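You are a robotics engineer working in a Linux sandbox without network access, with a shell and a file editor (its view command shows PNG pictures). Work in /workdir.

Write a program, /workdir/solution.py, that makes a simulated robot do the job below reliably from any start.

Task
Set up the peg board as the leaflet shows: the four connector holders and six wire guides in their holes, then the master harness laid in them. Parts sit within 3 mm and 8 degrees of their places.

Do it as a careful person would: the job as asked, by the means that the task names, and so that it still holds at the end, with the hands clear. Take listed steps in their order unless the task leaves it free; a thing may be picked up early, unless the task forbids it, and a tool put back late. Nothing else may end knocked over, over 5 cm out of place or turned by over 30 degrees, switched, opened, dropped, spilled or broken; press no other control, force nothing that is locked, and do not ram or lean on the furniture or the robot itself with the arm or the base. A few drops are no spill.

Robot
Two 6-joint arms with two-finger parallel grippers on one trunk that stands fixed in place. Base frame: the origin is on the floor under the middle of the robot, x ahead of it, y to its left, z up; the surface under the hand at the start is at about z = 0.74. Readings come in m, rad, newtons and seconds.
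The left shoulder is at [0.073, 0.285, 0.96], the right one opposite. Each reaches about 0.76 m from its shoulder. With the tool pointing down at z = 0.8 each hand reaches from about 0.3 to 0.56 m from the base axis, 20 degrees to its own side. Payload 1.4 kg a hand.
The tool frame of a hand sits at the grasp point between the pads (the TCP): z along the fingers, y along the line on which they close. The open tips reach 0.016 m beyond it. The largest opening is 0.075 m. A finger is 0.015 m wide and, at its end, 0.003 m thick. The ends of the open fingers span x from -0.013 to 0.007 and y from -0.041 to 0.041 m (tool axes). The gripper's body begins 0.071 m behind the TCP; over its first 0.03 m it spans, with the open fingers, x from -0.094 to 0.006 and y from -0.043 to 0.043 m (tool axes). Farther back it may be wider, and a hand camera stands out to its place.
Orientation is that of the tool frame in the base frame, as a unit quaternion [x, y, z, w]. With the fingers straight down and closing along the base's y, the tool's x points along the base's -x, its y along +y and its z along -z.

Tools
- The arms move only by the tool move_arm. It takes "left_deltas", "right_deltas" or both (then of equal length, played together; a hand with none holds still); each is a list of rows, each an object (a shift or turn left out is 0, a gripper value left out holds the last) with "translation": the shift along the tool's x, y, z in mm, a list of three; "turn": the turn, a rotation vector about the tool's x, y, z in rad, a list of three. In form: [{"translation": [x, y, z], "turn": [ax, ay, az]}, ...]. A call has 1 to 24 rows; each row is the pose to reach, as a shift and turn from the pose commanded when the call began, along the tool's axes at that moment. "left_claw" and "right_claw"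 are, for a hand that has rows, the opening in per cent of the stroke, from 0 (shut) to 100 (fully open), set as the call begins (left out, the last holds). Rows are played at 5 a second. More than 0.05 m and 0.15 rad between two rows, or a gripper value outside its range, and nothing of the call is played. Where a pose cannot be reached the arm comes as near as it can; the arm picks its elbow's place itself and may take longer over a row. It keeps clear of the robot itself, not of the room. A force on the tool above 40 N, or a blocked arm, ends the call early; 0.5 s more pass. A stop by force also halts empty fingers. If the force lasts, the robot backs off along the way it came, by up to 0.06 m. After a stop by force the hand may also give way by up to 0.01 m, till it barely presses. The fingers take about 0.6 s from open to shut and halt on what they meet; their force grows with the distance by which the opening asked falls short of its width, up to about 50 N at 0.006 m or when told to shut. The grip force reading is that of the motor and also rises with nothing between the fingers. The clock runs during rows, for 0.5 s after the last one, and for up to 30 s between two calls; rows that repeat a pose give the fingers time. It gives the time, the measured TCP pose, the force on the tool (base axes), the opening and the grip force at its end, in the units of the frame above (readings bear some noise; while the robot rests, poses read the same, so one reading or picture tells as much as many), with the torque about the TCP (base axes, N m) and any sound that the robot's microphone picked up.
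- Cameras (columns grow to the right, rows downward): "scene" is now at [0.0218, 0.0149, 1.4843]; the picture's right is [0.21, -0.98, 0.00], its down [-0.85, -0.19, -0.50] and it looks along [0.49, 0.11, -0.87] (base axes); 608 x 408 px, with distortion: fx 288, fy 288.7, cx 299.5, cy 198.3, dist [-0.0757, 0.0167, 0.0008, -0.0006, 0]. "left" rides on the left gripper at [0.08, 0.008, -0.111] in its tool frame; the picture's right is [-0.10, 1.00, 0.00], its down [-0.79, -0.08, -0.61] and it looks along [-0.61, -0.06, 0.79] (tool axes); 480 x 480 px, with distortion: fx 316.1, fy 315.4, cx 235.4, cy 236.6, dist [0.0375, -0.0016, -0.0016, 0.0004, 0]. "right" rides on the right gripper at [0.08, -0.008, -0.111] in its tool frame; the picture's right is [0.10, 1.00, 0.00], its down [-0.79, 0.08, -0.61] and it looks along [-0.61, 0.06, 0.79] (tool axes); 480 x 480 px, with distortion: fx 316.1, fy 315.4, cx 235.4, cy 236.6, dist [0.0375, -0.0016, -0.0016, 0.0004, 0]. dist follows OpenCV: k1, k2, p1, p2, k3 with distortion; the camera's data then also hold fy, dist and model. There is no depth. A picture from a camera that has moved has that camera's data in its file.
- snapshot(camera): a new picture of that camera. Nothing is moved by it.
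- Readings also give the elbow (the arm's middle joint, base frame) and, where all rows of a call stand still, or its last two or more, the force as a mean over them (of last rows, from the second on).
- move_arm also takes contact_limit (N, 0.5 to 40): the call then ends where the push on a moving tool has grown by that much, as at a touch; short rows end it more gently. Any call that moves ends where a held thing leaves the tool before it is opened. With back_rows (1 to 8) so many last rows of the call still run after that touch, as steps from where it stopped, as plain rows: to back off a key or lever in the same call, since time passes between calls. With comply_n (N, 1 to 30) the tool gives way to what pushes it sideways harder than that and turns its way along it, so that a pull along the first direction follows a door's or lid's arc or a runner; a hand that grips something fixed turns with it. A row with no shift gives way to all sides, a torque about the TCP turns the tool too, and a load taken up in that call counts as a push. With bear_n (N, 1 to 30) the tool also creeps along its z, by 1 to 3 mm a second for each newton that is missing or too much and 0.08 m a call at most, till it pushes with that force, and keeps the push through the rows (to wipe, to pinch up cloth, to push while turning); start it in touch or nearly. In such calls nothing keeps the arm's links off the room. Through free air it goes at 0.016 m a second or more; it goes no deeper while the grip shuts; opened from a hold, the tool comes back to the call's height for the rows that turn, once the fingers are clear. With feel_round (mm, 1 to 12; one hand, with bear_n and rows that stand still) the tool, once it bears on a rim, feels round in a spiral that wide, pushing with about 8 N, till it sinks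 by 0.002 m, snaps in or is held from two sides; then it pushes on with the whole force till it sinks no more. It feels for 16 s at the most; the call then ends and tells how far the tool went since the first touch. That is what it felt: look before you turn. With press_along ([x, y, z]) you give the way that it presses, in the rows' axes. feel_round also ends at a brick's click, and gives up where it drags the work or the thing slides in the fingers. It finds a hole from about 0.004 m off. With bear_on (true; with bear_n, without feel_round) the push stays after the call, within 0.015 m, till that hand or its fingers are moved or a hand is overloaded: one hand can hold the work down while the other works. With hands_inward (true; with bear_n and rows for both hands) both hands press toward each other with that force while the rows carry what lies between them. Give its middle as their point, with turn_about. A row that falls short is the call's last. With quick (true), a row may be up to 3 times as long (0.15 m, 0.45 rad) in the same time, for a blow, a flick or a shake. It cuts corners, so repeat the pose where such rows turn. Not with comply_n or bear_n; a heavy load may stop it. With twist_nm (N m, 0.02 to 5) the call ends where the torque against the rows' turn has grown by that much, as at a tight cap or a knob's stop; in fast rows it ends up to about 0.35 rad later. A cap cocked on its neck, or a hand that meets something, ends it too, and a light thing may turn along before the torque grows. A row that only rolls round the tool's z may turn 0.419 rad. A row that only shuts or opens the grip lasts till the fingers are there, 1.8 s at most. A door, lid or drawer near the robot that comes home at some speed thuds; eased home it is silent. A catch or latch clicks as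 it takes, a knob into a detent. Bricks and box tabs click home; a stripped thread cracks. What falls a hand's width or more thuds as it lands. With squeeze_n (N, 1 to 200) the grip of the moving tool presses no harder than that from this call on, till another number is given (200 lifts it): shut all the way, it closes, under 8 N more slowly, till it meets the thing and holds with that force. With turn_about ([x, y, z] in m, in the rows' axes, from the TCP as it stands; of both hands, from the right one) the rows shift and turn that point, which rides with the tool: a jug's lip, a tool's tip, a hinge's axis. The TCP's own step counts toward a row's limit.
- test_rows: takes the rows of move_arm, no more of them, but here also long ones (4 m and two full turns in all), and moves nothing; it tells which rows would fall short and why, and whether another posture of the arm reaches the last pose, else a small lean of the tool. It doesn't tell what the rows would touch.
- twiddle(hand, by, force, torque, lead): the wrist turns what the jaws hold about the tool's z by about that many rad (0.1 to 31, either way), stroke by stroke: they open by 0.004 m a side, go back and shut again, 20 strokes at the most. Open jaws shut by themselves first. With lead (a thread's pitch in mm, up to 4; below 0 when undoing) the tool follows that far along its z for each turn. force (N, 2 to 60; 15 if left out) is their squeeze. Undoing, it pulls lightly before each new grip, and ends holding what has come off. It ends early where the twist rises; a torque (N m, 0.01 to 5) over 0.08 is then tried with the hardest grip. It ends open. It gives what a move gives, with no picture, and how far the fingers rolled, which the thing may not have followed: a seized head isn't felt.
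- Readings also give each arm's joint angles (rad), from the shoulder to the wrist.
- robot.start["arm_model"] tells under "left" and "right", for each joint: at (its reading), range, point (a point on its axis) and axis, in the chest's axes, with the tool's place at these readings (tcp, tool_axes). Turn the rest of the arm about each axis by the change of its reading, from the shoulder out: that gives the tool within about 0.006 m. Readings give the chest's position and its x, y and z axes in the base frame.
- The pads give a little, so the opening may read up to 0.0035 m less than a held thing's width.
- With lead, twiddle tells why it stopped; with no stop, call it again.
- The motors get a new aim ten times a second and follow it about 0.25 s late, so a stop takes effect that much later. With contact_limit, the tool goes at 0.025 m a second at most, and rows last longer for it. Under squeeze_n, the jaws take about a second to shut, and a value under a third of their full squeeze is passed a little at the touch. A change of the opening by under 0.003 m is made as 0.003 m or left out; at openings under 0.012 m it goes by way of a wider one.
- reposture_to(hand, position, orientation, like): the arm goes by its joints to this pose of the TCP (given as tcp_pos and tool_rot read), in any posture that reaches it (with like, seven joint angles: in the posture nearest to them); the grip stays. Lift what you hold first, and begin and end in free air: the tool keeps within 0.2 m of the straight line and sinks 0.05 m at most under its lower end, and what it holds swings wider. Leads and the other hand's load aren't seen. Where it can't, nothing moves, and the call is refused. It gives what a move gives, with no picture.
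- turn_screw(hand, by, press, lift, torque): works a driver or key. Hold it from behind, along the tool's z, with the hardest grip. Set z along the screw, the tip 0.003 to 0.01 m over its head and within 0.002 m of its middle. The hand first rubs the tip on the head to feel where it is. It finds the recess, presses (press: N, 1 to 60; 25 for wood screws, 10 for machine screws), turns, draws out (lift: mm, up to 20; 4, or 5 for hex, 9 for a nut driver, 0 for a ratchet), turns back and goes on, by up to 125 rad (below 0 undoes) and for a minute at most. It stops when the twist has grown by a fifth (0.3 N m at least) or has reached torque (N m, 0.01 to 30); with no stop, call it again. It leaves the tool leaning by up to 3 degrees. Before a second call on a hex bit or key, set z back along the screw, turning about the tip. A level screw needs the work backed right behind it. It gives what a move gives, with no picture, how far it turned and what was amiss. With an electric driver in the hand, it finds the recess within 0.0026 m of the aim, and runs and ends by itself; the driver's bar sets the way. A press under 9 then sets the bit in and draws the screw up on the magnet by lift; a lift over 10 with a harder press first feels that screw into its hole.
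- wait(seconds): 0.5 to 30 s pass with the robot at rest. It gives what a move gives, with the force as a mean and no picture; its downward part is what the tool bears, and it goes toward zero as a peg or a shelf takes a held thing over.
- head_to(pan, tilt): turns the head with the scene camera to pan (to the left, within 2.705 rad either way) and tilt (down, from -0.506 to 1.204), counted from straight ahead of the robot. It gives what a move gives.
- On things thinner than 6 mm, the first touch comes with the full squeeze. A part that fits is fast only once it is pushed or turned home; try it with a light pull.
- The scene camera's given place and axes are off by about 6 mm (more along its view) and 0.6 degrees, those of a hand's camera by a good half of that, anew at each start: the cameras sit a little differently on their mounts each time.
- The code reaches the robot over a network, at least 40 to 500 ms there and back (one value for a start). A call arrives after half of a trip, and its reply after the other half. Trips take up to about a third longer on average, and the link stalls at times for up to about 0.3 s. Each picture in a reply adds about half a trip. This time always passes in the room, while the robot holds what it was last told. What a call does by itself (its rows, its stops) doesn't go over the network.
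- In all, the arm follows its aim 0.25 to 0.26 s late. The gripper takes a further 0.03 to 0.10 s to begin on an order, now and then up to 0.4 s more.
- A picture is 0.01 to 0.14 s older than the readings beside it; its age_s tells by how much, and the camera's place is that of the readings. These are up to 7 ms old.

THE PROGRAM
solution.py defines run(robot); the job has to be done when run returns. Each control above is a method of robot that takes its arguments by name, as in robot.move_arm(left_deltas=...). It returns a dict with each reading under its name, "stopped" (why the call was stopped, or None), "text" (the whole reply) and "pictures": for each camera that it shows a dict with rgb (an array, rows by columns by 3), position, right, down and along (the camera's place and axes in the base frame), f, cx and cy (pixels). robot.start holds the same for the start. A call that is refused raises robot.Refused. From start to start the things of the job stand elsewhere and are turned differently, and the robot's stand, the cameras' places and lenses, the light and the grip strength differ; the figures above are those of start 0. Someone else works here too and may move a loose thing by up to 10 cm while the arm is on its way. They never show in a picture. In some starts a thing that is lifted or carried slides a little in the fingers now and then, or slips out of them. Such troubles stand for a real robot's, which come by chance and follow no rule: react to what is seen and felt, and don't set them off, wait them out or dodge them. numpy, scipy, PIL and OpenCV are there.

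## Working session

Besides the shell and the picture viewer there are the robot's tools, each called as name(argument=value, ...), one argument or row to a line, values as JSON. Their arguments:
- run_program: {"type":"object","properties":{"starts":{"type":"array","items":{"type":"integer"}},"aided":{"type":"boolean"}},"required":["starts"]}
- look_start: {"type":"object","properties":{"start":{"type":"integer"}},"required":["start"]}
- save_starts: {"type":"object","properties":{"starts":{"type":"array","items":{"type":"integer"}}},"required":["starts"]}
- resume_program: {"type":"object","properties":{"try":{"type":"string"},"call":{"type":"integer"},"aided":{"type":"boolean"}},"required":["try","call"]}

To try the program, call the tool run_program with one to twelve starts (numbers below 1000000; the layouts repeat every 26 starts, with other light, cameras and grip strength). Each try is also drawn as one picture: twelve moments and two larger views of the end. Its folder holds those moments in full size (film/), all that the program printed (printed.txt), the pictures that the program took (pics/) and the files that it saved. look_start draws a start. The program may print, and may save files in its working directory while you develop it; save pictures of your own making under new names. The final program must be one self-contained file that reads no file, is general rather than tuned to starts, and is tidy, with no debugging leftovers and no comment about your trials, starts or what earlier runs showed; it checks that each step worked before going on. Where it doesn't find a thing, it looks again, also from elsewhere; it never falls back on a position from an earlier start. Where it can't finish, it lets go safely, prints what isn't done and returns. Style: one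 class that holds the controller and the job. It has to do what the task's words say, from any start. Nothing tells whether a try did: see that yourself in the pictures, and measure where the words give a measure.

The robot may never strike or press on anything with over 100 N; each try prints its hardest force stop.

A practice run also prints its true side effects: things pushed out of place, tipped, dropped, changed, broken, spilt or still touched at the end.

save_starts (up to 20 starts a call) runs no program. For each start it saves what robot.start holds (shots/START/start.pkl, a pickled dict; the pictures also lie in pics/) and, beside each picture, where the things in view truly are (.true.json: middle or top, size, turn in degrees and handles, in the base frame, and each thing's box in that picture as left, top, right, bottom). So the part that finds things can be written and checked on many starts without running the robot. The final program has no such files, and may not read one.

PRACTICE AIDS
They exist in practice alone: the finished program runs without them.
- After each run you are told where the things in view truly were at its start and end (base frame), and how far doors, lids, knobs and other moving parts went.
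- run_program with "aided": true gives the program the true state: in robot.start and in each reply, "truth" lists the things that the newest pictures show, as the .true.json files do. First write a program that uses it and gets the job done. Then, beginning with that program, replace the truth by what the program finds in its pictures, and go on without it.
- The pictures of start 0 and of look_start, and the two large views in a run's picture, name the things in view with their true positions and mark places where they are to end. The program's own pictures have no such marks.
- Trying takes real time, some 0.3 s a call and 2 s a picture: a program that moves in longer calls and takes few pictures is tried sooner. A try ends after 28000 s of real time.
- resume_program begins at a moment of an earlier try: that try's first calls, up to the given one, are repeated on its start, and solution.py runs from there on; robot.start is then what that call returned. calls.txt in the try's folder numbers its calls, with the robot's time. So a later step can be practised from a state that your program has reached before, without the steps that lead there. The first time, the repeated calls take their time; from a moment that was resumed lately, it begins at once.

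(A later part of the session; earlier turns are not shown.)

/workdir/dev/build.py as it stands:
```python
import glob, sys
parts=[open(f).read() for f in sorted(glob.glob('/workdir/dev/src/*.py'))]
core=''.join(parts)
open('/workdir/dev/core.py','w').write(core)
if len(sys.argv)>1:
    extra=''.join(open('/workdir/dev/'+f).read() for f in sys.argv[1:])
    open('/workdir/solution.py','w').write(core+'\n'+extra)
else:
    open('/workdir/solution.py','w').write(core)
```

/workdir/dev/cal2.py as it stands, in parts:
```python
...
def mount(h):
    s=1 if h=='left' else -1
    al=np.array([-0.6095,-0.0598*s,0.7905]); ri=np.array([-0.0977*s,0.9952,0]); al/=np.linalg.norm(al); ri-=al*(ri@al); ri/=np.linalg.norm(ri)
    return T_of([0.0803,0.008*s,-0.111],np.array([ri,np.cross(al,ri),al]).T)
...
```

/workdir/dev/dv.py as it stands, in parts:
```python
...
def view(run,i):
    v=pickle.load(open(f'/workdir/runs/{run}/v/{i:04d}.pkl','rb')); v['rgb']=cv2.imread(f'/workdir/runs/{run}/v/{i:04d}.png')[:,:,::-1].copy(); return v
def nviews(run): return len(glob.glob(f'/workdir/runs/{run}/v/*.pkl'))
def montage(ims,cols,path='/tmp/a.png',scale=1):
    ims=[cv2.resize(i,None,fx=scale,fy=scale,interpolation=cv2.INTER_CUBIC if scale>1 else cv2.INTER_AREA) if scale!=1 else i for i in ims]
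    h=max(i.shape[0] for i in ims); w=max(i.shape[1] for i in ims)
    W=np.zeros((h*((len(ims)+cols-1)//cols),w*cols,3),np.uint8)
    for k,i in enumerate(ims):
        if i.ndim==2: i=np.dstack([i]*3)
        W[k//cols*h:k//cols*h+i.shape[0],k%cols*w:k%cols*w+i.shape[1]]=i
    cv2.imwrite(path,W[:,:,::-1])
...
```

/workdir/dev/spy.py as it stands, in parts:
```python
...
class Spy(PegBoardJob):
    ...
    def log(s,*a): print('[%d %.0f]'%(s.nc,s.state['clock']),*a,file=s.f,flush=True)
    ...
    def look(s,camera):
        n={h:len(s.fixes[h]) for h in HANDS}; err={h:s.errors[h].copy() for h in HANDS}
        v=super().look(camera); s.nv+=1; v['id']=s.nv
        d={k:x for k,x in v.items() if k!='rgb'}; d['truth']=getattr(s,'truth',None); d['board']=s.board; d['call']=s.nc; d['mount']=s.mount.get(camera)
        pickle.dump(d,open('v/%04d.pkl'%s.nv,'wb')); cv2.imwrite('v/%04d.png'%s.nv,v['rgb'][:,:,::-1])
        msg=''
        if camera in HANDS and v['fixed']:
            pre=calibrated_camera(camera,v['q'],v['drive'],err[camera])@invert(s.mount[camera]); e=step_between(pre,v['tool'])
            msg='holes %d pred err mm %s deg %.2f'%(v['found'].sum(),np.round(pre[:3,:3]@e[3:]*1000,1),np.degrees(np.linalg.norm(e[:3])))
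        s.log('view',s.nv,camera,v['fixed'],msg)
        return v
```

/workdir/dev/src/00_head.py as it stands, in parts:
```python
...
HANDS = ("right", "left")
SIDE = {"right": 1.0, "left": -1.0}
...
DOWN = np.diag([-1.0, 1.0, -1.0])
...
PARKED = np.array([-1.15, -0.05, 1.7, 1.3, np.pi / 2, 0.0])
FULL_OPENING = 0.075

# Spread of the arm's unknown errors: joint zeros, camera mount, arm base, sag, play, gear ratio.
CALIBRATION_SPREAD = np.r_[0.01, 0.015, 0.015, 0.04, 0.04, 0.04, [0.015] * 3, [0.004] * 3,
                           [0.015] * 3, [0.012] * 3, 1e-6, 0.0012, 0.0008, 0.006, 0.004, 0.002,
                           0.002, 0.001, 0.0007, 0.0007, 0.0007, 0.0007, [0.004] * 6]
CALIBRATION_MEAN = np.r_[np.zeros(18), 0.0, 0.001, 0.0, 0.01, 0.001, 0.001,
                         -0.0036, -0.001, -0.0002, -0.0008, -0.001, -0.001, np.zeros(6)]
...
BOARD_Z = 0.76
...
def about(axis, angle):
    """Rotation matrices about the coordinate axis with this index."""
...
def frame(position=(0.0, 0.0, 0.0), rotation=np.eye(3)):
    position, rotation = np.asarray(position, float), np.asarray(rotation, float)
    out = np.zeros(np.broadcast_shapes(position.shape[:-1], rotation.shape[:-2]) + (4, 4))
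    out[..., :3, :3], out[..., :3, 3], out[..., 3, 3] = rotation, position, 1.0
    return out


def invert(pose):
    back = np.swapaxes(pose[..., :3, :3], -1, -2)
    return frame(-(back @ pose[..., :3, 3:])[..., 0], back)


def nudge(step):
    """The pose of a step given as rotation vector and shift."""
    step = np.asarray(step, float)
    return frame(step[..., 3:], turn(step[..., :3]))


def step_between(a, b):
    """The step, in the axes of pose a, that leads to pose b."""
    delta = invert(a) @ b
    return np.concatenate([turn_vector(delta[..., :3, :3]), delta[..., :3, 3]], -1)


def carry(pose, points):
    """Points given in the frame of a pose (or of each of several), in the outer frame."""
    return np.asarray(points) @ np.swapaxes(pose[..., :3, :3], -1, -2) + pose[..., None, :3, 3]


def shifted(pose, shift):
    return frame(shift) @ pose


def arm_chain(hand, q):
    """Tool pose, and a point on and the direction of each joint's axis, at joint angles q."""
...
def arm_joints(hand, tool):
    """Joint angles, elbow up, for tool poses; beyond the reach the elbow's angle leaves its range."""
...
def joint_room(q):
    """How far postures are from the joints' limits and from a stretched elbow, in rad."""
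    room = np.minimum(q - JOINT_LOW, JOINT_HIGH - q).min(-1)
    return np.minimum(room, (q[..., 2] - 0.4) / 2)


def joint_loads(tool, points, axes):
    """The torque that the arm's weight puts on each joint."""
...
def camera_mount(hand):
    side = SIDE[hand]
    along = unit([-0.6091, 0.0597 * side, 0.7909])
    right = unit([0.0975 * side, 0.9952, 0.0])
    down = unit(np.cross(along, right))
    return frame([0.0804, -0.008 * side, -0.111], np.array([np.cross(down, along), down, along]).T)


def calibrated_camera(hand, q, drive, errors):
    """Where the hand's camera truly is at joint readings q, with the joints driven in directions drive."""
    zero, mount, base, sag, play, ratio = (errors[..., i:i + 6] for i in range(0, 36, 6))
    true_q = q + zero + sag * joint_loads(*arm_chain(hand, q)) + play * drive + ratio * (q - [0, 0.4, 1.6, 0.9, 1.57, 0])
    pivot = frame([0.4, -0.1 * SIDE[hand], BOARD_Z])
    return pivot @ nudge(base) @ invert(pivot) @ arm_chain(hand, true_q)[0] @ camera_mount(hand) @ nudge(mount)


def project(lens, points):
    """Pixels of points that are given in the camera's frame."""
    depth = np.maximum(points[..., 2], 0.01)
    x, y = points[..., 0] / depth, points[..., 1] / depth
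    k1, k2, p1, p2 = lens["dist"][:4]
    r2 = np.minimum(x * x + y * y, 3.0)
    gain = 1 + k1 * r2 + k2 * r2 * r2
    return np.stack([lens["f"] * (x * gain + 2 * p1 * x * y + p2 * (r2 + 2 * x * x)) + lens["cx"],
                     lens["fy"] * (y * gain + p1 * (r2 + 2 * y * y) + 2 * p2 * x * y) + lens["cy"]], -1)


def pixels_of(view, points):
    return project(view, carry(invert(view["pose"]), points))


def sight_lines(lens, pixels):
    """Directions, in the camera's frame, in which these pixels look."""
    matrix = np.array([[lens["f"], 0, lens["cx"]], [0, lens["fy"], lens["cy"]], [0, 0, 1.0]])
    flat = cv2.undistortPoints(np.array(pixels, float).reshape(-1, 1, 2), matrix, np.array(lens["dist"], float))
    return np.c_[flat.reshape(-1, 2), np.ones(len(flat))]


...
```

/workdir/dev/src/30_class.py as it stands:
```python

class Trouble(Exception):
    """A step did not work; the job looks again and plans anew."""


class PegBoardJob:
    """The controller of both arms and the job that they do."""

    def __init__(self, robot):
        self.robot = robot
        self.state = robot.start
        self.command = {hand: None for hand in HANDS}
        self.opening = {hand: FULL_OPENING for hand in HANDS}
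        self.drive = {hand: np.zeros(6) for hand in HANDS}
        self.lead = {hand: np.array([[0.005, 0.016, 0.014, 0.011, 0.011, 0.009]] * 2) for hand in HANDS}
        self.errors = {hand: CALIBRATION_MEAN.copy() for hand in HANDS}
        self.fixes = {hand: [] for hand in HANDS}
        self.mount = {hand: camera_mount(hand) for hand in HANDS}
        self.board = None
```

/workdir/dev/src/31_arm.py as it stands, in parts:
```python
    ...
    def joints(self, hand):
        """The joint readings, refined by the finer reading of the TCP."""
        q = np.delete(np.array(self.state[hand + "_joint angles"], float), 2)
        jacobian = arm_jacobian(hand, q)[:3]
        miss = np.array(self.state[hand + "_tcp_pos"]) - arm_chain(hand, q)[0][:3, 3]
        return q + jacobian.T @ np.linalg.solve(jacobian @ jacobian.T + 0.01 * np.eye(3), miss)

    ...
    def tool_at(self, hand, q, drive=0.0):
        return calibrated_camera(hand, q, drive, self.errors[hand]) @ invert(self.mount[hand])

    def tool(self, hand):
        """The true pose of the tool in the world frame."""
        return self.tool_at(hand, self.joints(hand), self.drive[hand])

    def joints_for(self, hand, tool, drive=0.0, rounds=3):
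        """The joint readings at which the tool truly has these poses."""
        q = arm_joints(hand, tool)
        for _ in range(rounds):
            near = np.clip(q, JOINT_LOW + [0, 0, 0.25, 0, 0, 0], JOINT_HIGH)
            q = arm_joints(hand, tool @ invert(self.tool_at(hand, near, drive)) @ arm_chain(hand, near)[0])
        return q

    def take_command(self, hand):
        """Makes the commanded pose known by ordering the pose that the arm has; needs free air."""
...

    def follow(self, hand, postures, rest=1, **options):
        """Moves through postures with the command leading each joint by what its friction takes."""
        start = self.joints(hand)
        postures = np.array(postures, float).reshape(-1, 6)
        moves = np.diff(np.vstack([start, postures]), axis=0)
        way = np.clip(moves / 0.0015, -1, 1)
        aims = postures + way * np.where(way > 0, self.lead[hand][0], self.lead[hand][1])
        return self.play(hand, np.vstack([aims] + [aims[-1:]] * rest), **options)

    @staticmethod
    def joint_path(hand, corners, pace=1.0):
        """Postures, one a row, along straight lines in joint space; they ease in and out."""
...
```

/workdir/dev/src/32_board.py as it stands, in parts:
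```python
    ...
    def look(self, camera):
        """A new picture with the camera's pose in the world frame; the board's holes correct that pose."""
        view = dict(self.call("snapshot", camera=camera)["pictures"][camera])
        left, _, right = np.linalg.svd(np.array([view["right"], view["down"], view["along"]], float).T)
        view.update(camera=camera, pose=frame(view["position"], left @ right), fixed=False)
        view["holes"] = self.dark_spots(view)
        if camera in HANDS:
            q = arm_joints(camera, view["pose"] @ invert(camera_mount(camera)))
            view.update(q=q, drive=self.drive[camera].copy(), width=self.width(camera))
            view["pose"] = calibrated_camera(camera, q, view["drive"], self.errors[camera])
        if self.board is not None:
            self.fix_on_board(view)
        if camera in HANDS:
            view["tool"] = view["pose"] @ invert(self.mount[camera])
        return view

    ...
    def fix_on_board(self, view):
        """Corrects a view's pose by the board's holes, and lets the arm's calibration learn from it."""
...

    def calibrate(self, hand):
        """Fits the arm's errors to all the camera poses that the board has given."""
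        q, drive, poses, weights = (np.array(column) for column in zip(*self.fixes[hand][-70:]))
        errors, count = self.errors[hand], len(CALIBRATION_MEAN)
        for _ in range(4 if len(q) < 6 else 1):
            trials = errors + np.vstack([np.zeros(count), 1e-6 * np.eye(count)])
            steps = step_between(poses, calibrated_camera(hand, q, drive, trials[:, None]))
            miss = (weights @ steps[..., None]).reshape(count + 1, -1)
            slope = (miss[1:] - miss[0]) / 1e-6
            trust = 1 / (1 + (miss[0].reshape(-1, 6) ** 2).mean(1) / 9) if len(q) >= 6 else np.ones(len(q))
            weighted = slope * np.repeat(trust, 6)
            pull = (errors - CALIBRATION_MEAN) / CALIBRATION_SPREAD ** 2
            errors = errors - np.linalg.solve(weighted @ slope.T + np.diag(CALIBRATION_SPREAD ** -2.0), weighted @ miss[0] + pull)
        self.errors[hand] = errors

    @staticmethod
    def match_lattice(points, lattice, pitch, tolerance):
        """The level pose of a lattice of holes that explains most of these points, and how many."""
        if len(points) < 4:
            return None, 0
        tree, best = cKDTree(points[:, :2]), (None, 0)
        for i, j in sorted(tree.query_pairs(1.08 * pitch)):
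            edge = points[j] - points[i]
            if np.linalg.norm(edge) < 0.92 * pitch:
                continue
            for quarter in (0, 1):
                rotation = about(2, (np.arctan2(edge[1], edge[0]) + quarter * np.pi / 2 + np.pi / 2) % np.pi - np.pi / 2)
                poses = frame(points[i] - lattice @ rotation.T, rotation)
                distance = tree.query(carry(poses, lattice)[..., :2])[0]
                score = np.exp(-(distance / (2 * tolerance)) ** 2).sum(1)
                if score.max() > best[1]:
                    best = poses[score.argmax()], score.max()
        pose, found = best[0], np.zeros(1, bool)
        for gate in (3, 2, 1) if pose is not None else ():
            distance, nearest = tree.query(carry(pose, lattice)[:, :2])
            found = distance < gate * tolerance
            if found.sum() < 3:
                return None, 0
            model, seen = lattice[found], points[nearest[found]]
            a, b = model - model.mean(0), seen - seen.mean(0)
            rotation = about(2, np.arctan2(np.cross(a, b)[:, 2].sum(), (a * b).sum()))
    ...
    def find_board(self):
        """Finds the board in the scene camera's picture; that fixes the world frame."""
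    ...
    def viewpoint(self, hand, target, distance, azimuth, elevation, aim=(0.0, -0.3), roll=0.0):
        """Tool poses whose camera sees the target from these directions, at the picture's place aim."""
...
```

View /tmp/a.png

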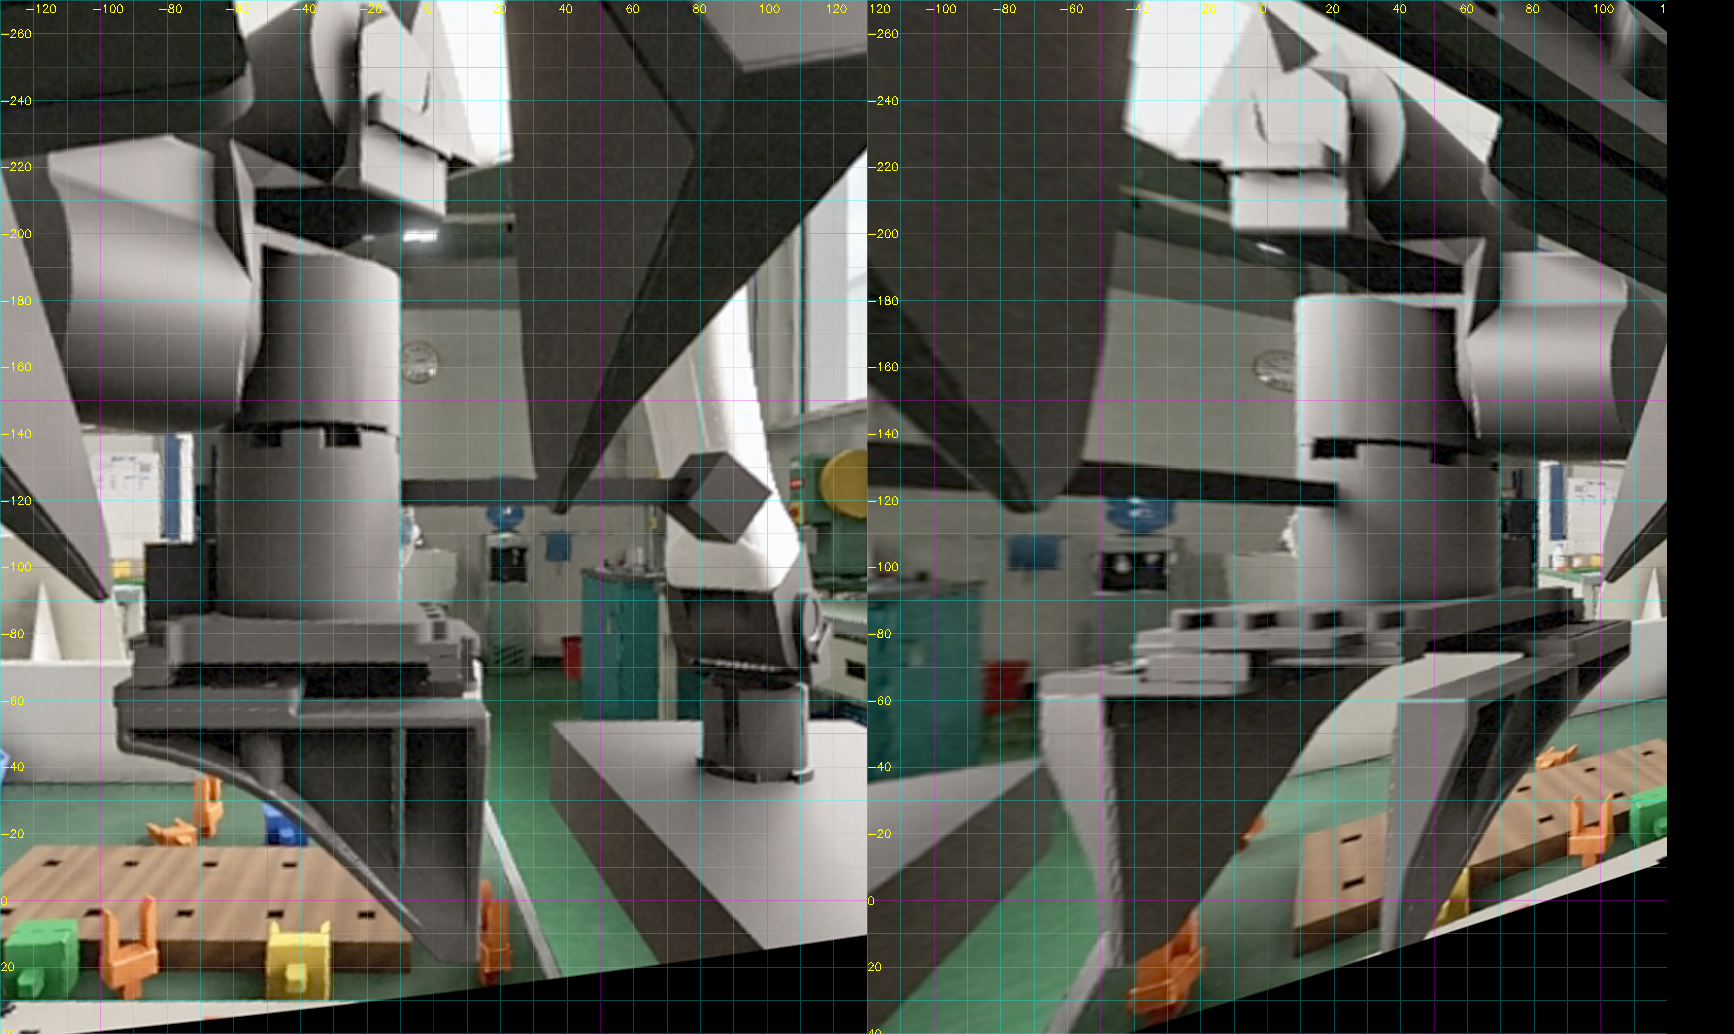

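```bash
cd /workdir/dev; python3 -c "
from dv import *
out=[]
for run in ('007_start8','007_start13','007_start11'):
  for h in HANDS:
    vs=[view(run,i) for i in range(1,17)]; vs=[v for v in vs if v['camera']==h and v['fixed'] and v['width']>0.07]
    st=np.array([v['rgb'] for v in vs]); m=np.percentile(st,80,axis=0).astype(np.uint8)
    out.append(m[170:260,120:370])
montage(out,2,scale=3.4)
"
```

```text
(no output)
```

View /tmp/a.png

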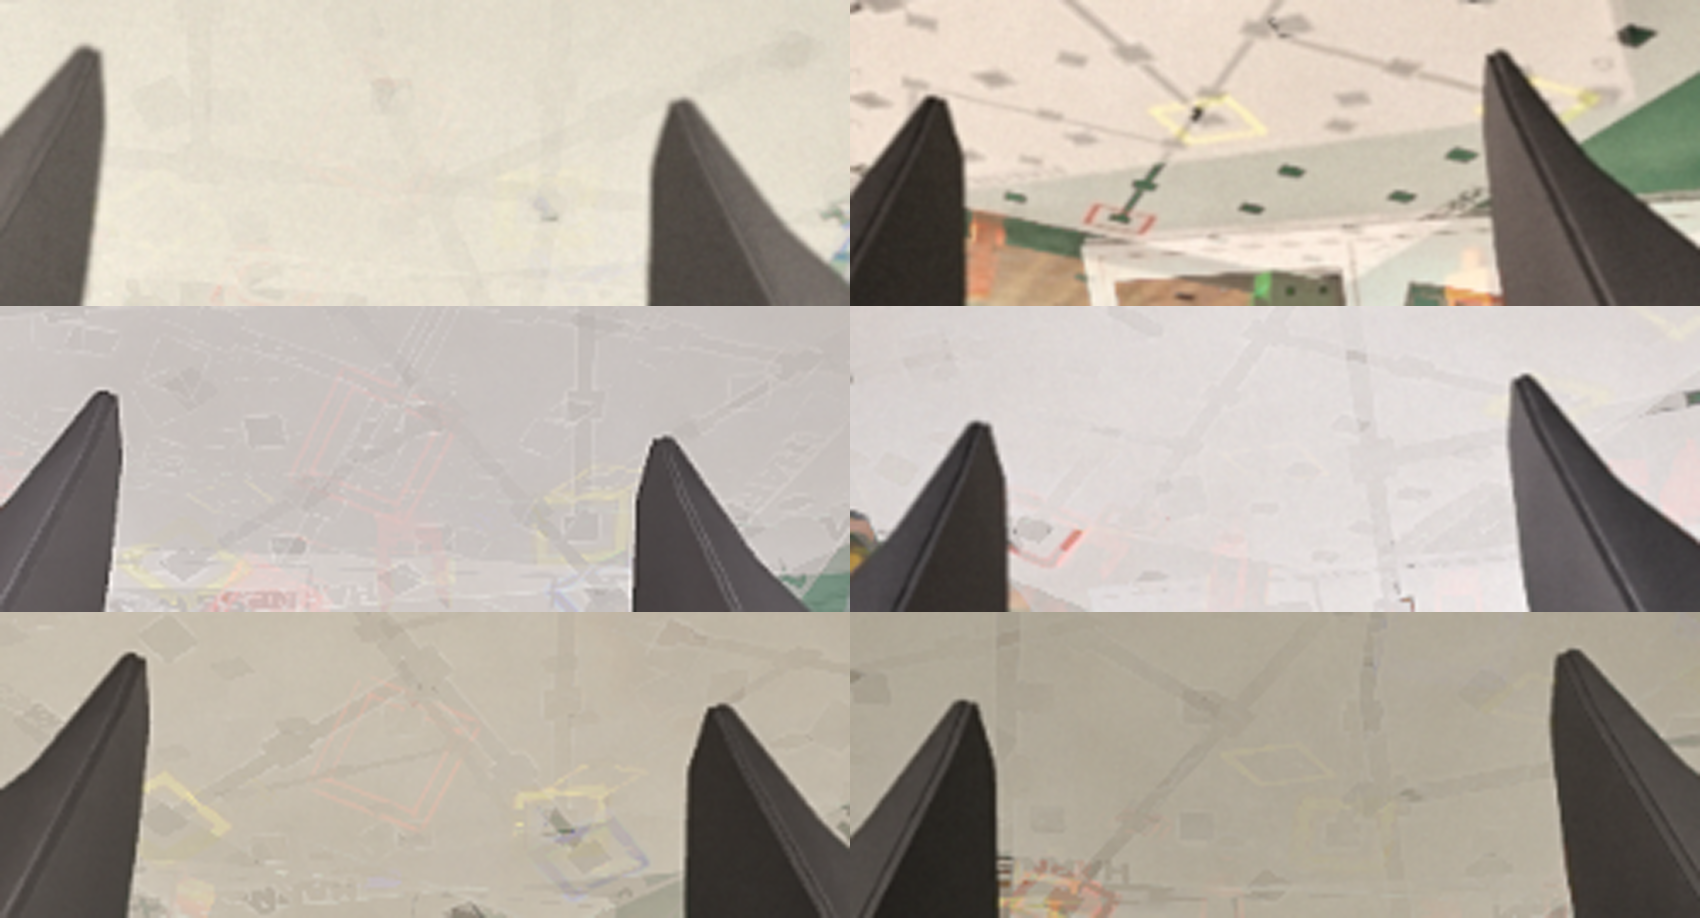

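```bash
cd /workdir/dev; cat > t1.py <<'EOF'
from dv import *
def tips(views,hand):
    grey=np.percentile([v['rgb'].astype(np.float32).mean(2) for v in views],80,axis=0)
    out=[]
    for px in project(views[0],carry(invert(camera_mount(hand)),[[0.006,-0.039,0.016],[0.006,0.039,0.016]])):
        x,y=np.round(px).astype(int)-30
        w=grey[y:y+66,x:x+60]; light,dark=np.median(w[:12]),np.percentile(w[-20:],15)
        share=np.clip((light-w)/(light-dark),0,1)
        n,lab=cv2.connectedComponents((share>0.55).astype(np.uint8))
        k=np.bincount(lab[-1],minlength=2)[1:].argmax()+1
        share*=cv2.dilate((lab==k).astype(np.uint8),np.ones((3,3),np.uint8))
        rows=share.sum(1); top=int(np.argmax(rows>2.5)); 
        r=top-(rows[top]-2.5)/(rows[top]-rows[top-1]); c=(share[top:top+2].sum(0)*np.arange(60)).sum()/share[top:top+2].sum()
        out.append([x+c,y+r])
    return np.array(out)
for run in ('007_start8','007_start13','007_start11'):
  V=[view(run,i) for i in range(1,nviews(run)+1)]
  for h in HANDS:
    vs=[v for v in V if v['camera']==h and v['fixed']]
    j=PegBoardJob.__new__(PegBoardJob); j.errors={h:CALIBRATION_MEAN.copy()}; j.fixes={h:[]}; j.board=vs[0]['board']
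    for v in vs: j.fix_on_board(v)
    for _ in range(3): j.calibrate(h)
    e=j.errors[h]; M=camera_mount(h)@nudge(e[6:12])
    px=tips([v for v in vs if v['width']>0.074],h); L=sight_lines(vs[0],px)@M[:3,:3].T
    # solve o+a*L0 + [0,d,0] = o+b*L1 with d=0.078
    ab=np.linalg.lstsq(np.c_[-L[0],L[1]],[0,0.078,0],rcond=None)[0]; P=M[:3,3]+ab[:,None]*L
    print(run,h,len(vs),px.ravel().round(1),(P*1000).round(1).ravel(),e[6:12])
EOF
python3 t1.py
```

```text
007_start8 right 20 [144.9 183.3 320.3 198.7] [  6.1 -39.9  14.4   6.4  38.1  14.6] [-0.0018  0.0036 -0.0053  0.      0.002   0.0043]
007_start8 left 2 [144.  197.9 310.5 184.6] [  6.1 -40.   16.7   6.5  38.   16.9] [-0.0094 -0.0027 -0.0125  0.0034  0.0004 -0.0011]
007_start13 right 18 [150.2 194.6 314.9 208.3] [  6.1 -39.4  14.7   6.2  38.6  14.8] [-0.0003 -0.0004  0.0006  0.0011 -0.0014 -0.0044]
007_start13 left 5 [157.2 203.7 318.1 190.1] [  7.1 -38.6  14.8   7.   39.4  14.8] [ 0.0047 -0.0014  0.0004 -0.0007  0.0012 -0.0085]
007_start11 right 17 [158.2 181.8 331.4 197. ] [  6.2 -39.1  14.    6.   38.9  13.9] [-0.0028 -0.0061  0.001  -0.0033  0.0033  0.0024]
007_start11 left 7 [153.2 195.6 332.  180.7] [  6.5 -38.5  13.8   6.1  39.5  13.6] [-0.0023 -0.0073  0.0012 -0.0016  0.0033  0.0061]
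```

```bash
cd /workdir/dev; python3 - <<'EOF'
import re
p='src/00_head.py'; s=open(p).read()
old=s[s.index('def calibrated_camera'):s.index('def project(')]
new='''def calibrated_tool(hand, q, drive, errors):
    """Where the tool truly is at joint readings q, with the joints driven in directions drive."""
    zero, base, sag, play, ratio = (errors[..., i:i + 6] for i in (0, 12, 18, 24, 30))
    true_q = q + zero + sag * joint_loads(*arm_chain(hand, q)) + play * drive + ratio * (q - [0, 0.4, 1.6, 0.9, 1.57, 0])
    pivot = frame([0.4, -0.1 * SIDE[hand], BOARD_Z])
    return pivot @ nudge(base) @ invert(pivot) @ arm_chain(hand, true_q)[0]


def calibrated_mount(hand, errors):
    return camera_mount(hand) @ nudge(errors[..., 6:12])


'''
s=s.replace(old,new)
s=s.replace("FULL_OPENING = 0.075\n","FULL_OPENING = 0.075\nOPEN_FINGERTIPS = np.array([[0.0063, -0.039, 0.0144], [0.0063, 0.039, 0.0144]])\n")
open(p,'w').write(s)
p='src/31_arm.py'; s=open(p).read()
s=s.replace("return calibrated_camera(hand, q, drive, self.errors[hand]) @ invert(self.mount[hand])","return calibrated_tool(hand, q, drive, self.errors[hand])")
open(p,'w').write(s)
p='src/30_class.py'; s=open(p).read()
s=s.replace("        self.mount = {hand: camera_mount(hand) for hand in HANDS}\n","        self.mount = {hand: camera_mount(hand) for hand in HANDS}\n        self.fingertips = {}\n")
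open(p,'w').write(s)
p='src/32_board.py'; s=open(p).read()
s=s.replace('''view["pose"] = calibrated_camera(camera, q, view["drive"], self.errors[camera])''','''view["pose"] = self.tool_at(camera, q, view["drive"]) @ self.mount[camera]''')
old=s[s.index('    def calibrate(self, hand):'):s.index('    @staticmethod\n    def match_lattice')]
new='''    def calibrate(self, hand):
        """Fits the arm's errors to all the camera poses that the board has given, and to its fingertips."""
        q, drive, poses, weights = (np.array(column) for column in zip(*self.fixes[hand][:10], *self.fixes[hand][10:][-60:]))
        errors, count = self.errors[hand], len(CALIBRATION_MEAN)
        for _ in range(4 if len(q) < 6 else 1):
            trials = errors + np.vstack([np.zeros(count), 1e-6 * np.eye(count)])
            mounts = calibrated_mount(hand, trials)
            steps = step_between(poses, calibrated_tool(hand, q, drive, trials[:, None]) @ mounts[:, None])
            miss = (weights @ steps[..., None]).reshape(count + 1, -1)
            trust = np.repeat(1 / (1 + (miss[0].reshape(-1, 6) ** 2).mean(1) / 9), 6) ** (len(q) >= 6)
            if hand in self.fingertips:
                lens, pixels = self.fingertips[hand]
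                off = (project(lens, carry(invert(mounts), OPEN_FINGERTIPS)) - pixels).reshape(-1, 4) / 0.4
                miss, trust = np.hstack([miss, off]), np.r_[trust, np.ones(4)]
            slope = (miss[1:] - miss[0]) / 1e-6
            pull = (errors - CALIBRATION_MEAN) / CALIBRATION_SPREAD ** 2
            normal = slope * trust @ slope.T + np.diag(CALIBRATION_SPREAD ** -2.0)
            errors = errors - np.linalg.solve(normal, slope * trust @ miss[0] + pull)
        self.errors[hand], self.mount[hand] = errors, calibrated_mount(hand, errors)

    def find_fingertips(self, hand, views):
        """Finds the open fingers' tips, which stand still in these views while the board behind them moves."""
        grey = np.percentile([view["rgb"].mean(2) for view in views], 80, axis=0)
        expected, tips = project(views[0], carry(invert(self.mount[hand]), OPEN_FINGERTIPS)), []
        for x, y in np.round(expected).astype(int) - 24:
            window = grey[y:y + 54, x:x + 48]
            light, dark = np.median(window[:10]), np.percentile(window[-16:], 15)
            share = np.clip((light - window) / max(light - dark, 1.0), 0, 1)
            labels = cv2.connectedComponents((share > 0.55).astype(np.uint8))[1]
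            finger = labels == np.bincount(labels[-1], minlength=2)[1:].argmax() + 1
            share *= cv2.dilate(finger.astype(np.uint8), np.ones((3, 3), np.uint8))
            widths = share.sum(1)
            top = int(np.argmax(widths > 2.5))
            if top > 0:
                tips.append([x + np.average(np.arange(48), weights=share[top:top + 2].sum(0)),
                             y + top - (widths[top] - 2.5) / (widths[top] - widths[top - 1])])
        if len(tips) == 2 and np.abs(tips - expected).max() < 14 and np.ptp(tips - expected, axis=0).max() < 7:
            self.fingertips[hand] = views[0], np.array(tips)
            self.calibrate(hand)

'''
s=s.replace(old,new)
open(p,'w').write(s)
p='spy.py'; s=open(p).read()
s=s.replace("pre=calibrated_camera(camera,v['q'],v['drive'],err[camera])@invert(s.mount[camera]); e=step_between(pre,v['tool'])","pre=calibrated_tool(camera,v['q'],v['drive'],err[camera])@calibrated_mount(camera,err[camera])@invert(s.mount[camera]); e=step_between(pre,v['tool'])")
open(p,'w').write(s)
EOF
python3 build.py; cat >> dv.py <<'EOF'
def recal(run):
    V=[view(run,i) for i in range(1,nviews(run)+1)]
    class R: start={}
    j=PegBoardJob(R); j.board=V[-1]['board']
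    for h in HANDS:
        vs=[v for v in V if v['camera']==h and v['fixed']]
        if not vs: continue
        for v in vs: j.fix_on_board(v)
        j.find_fingertips(h,[v for v in vs if v['width']>0.074][:10])
        for _ in range(2): j.calibrate(h)
    for v in V:
        h=v['camera']
        if h in HANDS:
            if not v['fixed']: v['pose']=j.tool_at(h,v['q'],v['drive'])@j.mount[h]
            v['tool']=v['pose']@invert(j.mount[h])
    return j,[None]+V
EOF
cat > t2.py <<'EOF'
from dv import *
j,V=recal('007_start13')
back=np.array([(-0.008,0.016),(-0.017,0.003),(-0.026,-0.009),(-0.040,-0.026),(-0.055,-0.038),(-0.072,-0.046),(-0.094,-0.051),(-0.094,-0.066),(0.008,-0.066),(0.008,-0.05),(0.0075,-0.02),(0.007,0.0),(0.007,0.016)])
th=lambda z:np.interp(-z,[-0.016,0,0.02,0.045,0.07],[0.003,0.007,0.012,0.02,0.021])
def draw(l,T,w,S=3.6):
    im=cv2.resize((255*(l['rgb']/255.)**0.6).astype(np.uint8),None,fx=S,fy=S,interpolation=cv2.INTER_CUBIC)
    def pl(P,c): cv2.polylines(im,[np.round(((pixels_of(l,carry(T,P))+.5)*S-.5)*8).astype(np.int32)],True,c,1,cv2.LINE_AA,3)
    for s in(-1,1):
        pl(np.c_[back[:,0],s*(w/2+0*back[:,0]),back[:,1]],(0,255,255))
        pl(np.c_[back[:,0],s*(w/2+th(back[:,1])),back[:,1]],(255,255,0))
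    for z in(-0.071,-0.088): pl(np.array([[-.094,-.043,z],[.006,-.043,z],[.006,.043,z],[-.094,.043,z]]),(255,0,255))
    a=np.linspace(0,6.28,30)
    for z in(-0.088,-0.14,-0.195): pl(np.c_[-.044+.03*np.cos(a),.03*np.sin(a),z+0*a],(0,255,0))
    M=j.mount['right']
    for z in(-0.002,-0.022): pl(carry(M,np.array([[-.011,-.011,z],[.011,-.011,z],[.011,.011,z],[-.011,.011,z]])),(255,0,0))
    return im[:int(300*S),int(40*S):int(380*S)]
montage([draw(V[i+1],V[i]['tool'],V[i]['width']) for i in (19,25,33,35)],2,scale=0.8)
EOF
python3 t2.py
```

```text
(no output)
```

View /tmp/a.png

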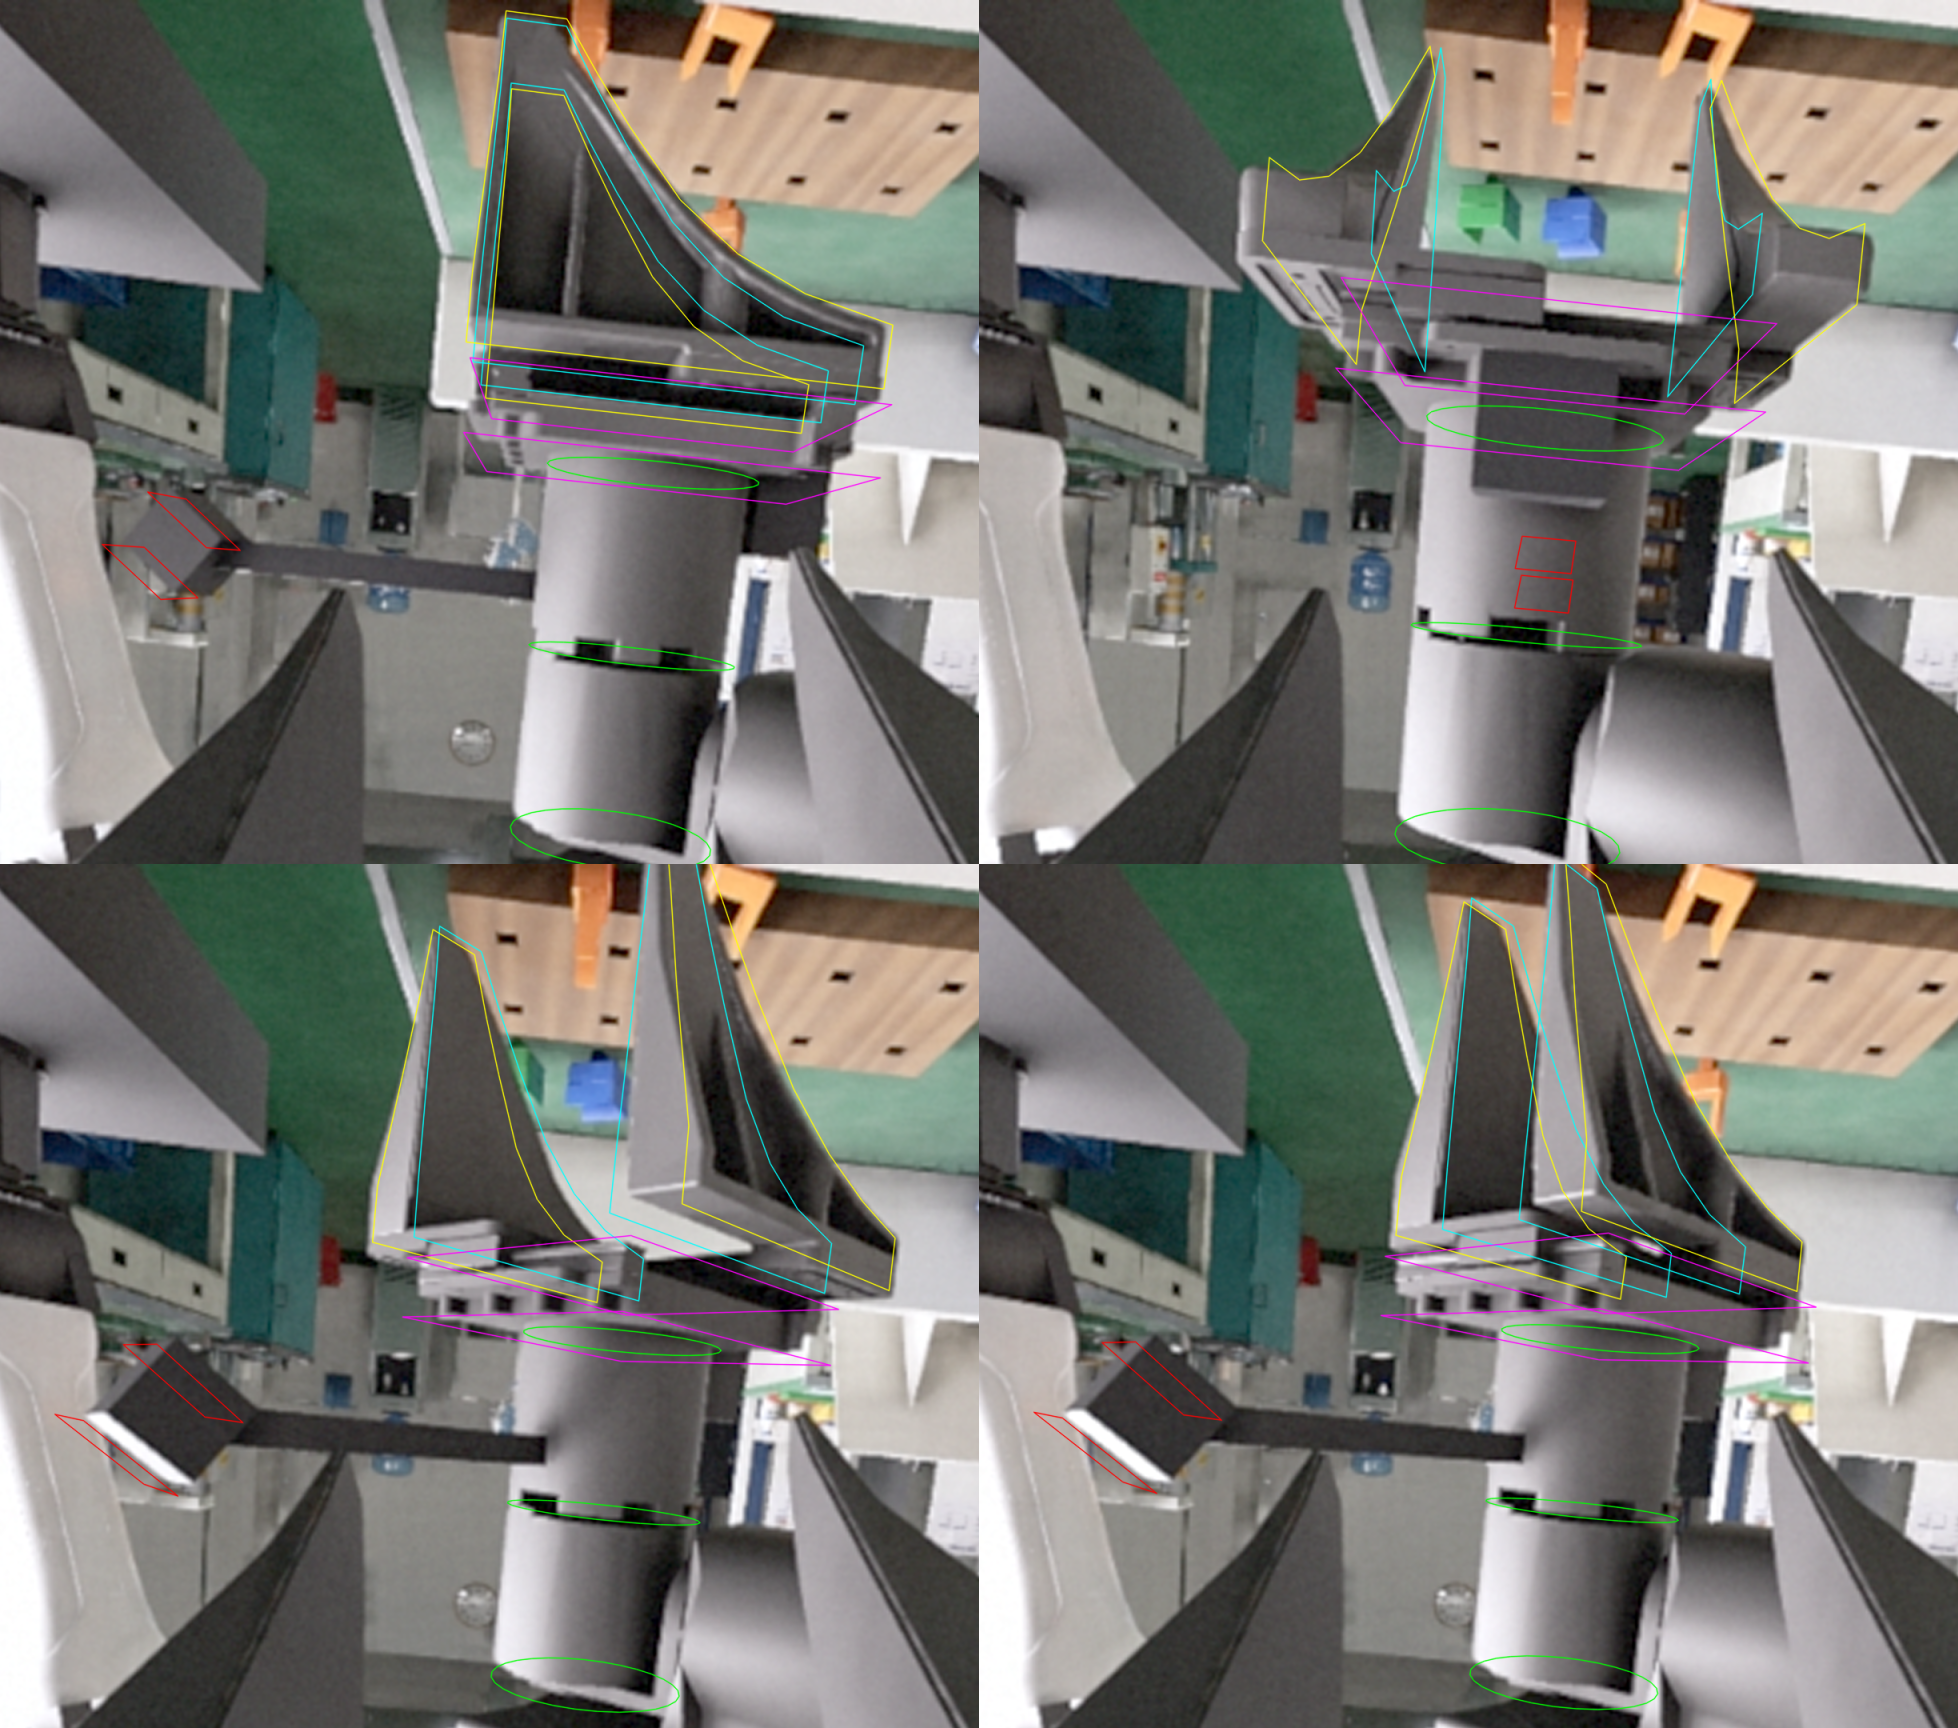

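```bash
cd /workdir/dev; python3 - <<'EOF'
p='src/31_arm.py'; s=open(p).read()
old=s[s.index('    def follow(self'):s.index('    @staticmethod\n    def joint_path')]
new='''    def follow(self, hand, postures, rest=1, learn=False, **options):
        """Moves through postures with the command leading each joint by what its friction takes."""
        start = at = self.joints(hand)
        aim, way, aims = arm_joints(hand, self.command[hand]), np.zeros(6), []
        for posture in np.array(postures, float).reshape(-1, 6):
            moving = np.abs(posture - at) > JOINT_STEP
            way, at = np.where(moving, np.sign(posture - at), way), np.where(moving, posture, at)
            aim = np.where(moving, posture + np.where(way > 0, *self.lead[hand]), aim)
            aims.append(aim)
        stopped = self.play(hand, np.array(aims + [aim] * rest), **options)
        if learn and not stopped:
            now = self.joints(hand)
            stuck = (now - start) * way < 0.0003
            change = np.clip(at - now + 0.15 * FRICTION_LEAD * way * stuck, -0.012, 0.012)
            self.lead[hand] = np.clip(self.lead[hand] + change * [way > 0, way < 0],
                                      [-0.5 * FRICTION_LEAD, -3 * FRICTION_LEAD], [3 * FRICTION_LEAD, 0.5 * FRICTION_LEAD])
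        return stopped

'''
s=s.replace(old,new); open(p,'w').write(s)
p='src/30_class.py'; s=open(p).read()
s=s.replace("np.array([[0.005, 0.016, 0.014, 0.011, 0.011, 0.009]] * 2)","np.array([FRICTION_LEAD, -FRICTION_LEAD])"); open(p,'w').write(s)
p='src/00_head.py'; s=open(p).read()
s=s.replace("FULL_OPENING = 0.075\n","FRICTION_LEAD = np.array([0.005, 0.016, 0.014, 0.011, 0.011, 0.009])\nJOINT_STEP = np.array([0.0007, 0.0006, 0.0006, 0.001, 0.001, 0.002])\nFULL_OPENING = 0.075\n"); open(p,'w').write(s)
EOF
cat > exp2.py <<'EOF'
BACK=np.array([(-0.008,0.016),(-0.017,0.003),(-0.026,-0.009),(-0.040,-0.026),(-0.055,-0.038),(-0.072,-0.046),(-0.094,-0.051),(-0.094,-0.066),(0.008,-0.066),(0.007,0.016),(0.1,-0.115),(0.085,-0.1),(0.073,-0.103),(-0.075,-0.195),(-0.015,-0.195)])
def run(robot):
    s=Spy(robot); tr=robot.start['truth']
    def go(h,q):
        s.follow(h,s.joint_path(h,[s.joints(h),q]),rest=2)
    for h in HANDS: s.take_command(h); go(h,PARKED)
    s.find_board(); s.log(s.board); s.look('scene')
    bc=s.board[:3,3]
    def low(T,w=.045): return carry(T,[[x,y,z] for x,z in BACK for y in(-w,w)])[...,2].min(-1)
    def cal(h):
        vs=[]
        for az,el,d,dy,ro in [(0,65,.3,0,0),(60,60,.28,0,0),(-60,60,.28,0,0),(110,55,.25,-.05,0),(30,35,.25,-.1,0),(-30,75,.24,-.1,0.5),(0,30,.25,0.05,-.4),(90,75,.25,-.12,0.3),(75,35,.3,-.1,0),(-10,50,.22,-.1,0),(0,40,.3,-.1,0),(40,40,.3,-.1,0),(-40,40,.3,-.1,0)]:
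            T=s.viewpoint(h,bc+[-0.02,dy*SIDE[h],0],d,np.radians(az*SIDE[h]),np.radians(el),roll=ro)
            q=s.joints_for(h,T)
            if joint_room(q)<0.1 or low(T)<0.82: continue
            go(h,q); vs.append(s.look(h))
        s.find_fingertips(h,vs); s.log('tips',h in s.fingertips)
    off=bc-[round((bc[0]+0.015)/0.05)*0.05-0.015,round((bc[1]-0.02)/0.05)*0.05+0.02,0.76]; s.log('off',off)
    def orbit(h,c,azs,els,aim):
        for az in azs:
            for el,d in els:
                T=s.viewpoint(h,c,d,np.radians(az),np.radians(el),aim=aim); q=s.joints_for(h,T)
                if joint_room(q)<0.1 or low(T)<0.803: continue
                T0=s.tool(h); up=[s.joints_for(h,shifted(X,[0,0,0.035])) for X in(T0,T)]
                if min(joint_room(u) for u in up)<0.03: continue
                path=s.joint_path(h,[s.joints(h),*up,q])
                if low(s.tool_at(h,path)).min()<0.80: continue
                s.follow(h,path,rest=2); s.look(h)
    cal('left')
    t=[t for t in tr if 'harness' in t['name']][0]; s.log('thing',t)
    orbit('left',np.array(t['centre'])+off,(-50,0,50),((70,0.36),(55,0.33),(45,0.25)),(0,-0.35))
    go('left',s.joints_for('left',shifted(s.tool('left'),[0,0,0.03])))
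    go('left',PARKED); cal('right')
    h='right'
    things=[t for t in tr if t['name'] in('wire guide','connector holder') and 0.25<np.hypot(t['centre'][0]-0.06,t['centre'][1]+0.3)<0.5 and t['centre'][1]>bc[1]-0.48]
    things.sort(key=lambda t:-t['tilt'])
    pick=[]
    for n in('wire guide','connector holder'):
        a=[t for t in things if t['name']==n]; pick+=a[:1]+a[1:][-1:]
    for t in pick:
        s.log('thing',t); orbit(h,np.array(t['centre'])+off,range(-90,91,45),((65,0.175),(35,0.165),(20,0.16)),(0,-0.5))
    go(h,s.joints_for(h,shifted(s.tool(h),[0,0,0.05])))
    s.opening[h]=0.02
    def step(T,n=2,tag=''):
        q=s.joints_for(h,T,s.drive[h]); s.follow(h,np.linspace(s.joints(h),q,n+1)[1:],rest=1,learn=True)
        e=step_between(T,s.tool(h)); s.log(tag,'err mm',np.round(T[:3,:3]@e[3:]*1000,2),'dq',np.round((s.joints(h)-q)*1000,1),'lead',np.round(s.lead[h]*1000).astype(int).tolist(),s.state[h+'_contact_force'])
    for yaw,lean,dy in((90,0,0),(90,30,0.02),(90,45,0.05),(90,55,0.05),(90,62,.05),(90,-25,-0.07),(90,-35,-0.07),(90,-42,-0.07),(90,-50,-.07),(0,20,0)):
        R=about(2,np.radians(yaw))@about(1,-np.radians(lean))@DOWN
        T=frame(bc+[-0.03,dy+0.025,0],R); T=shifted(T,[0,0,0.76-low(T,0.012)])
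        q=s.joints_for(h,shifted(T,[0,0,0.06])); s.log('lean',yaw,lean,'room',joint_room(q),joint_room(s.joints_for(h,T)))
        if min(joint_room(q),joint_room(s.joints_for(h,T)))<0.06: continue
        go(h,q)
        for z in(0.03,0.016,0.009,0.005,0.005,0.005): step(shifted(T,[0,0,z]),3 if z>0.01 else 2,'z%.3f'%z)
        s.look(h); lead=s.lead[h].copy()
        for z in(0.002,-0.001,-0.004,-0.007):
            step(shifted(T,[0,0,z]),2,'z%.3f'%z); s.lead[h]=lead.copy()
        s.look(h); s.log('lowest model point over board mm',1000*(low(s.tool(h),0.012)-0.76))
        go(h,q)
EOF
python3 build.py spy.py exp2.py
```

```text
(no output)
```

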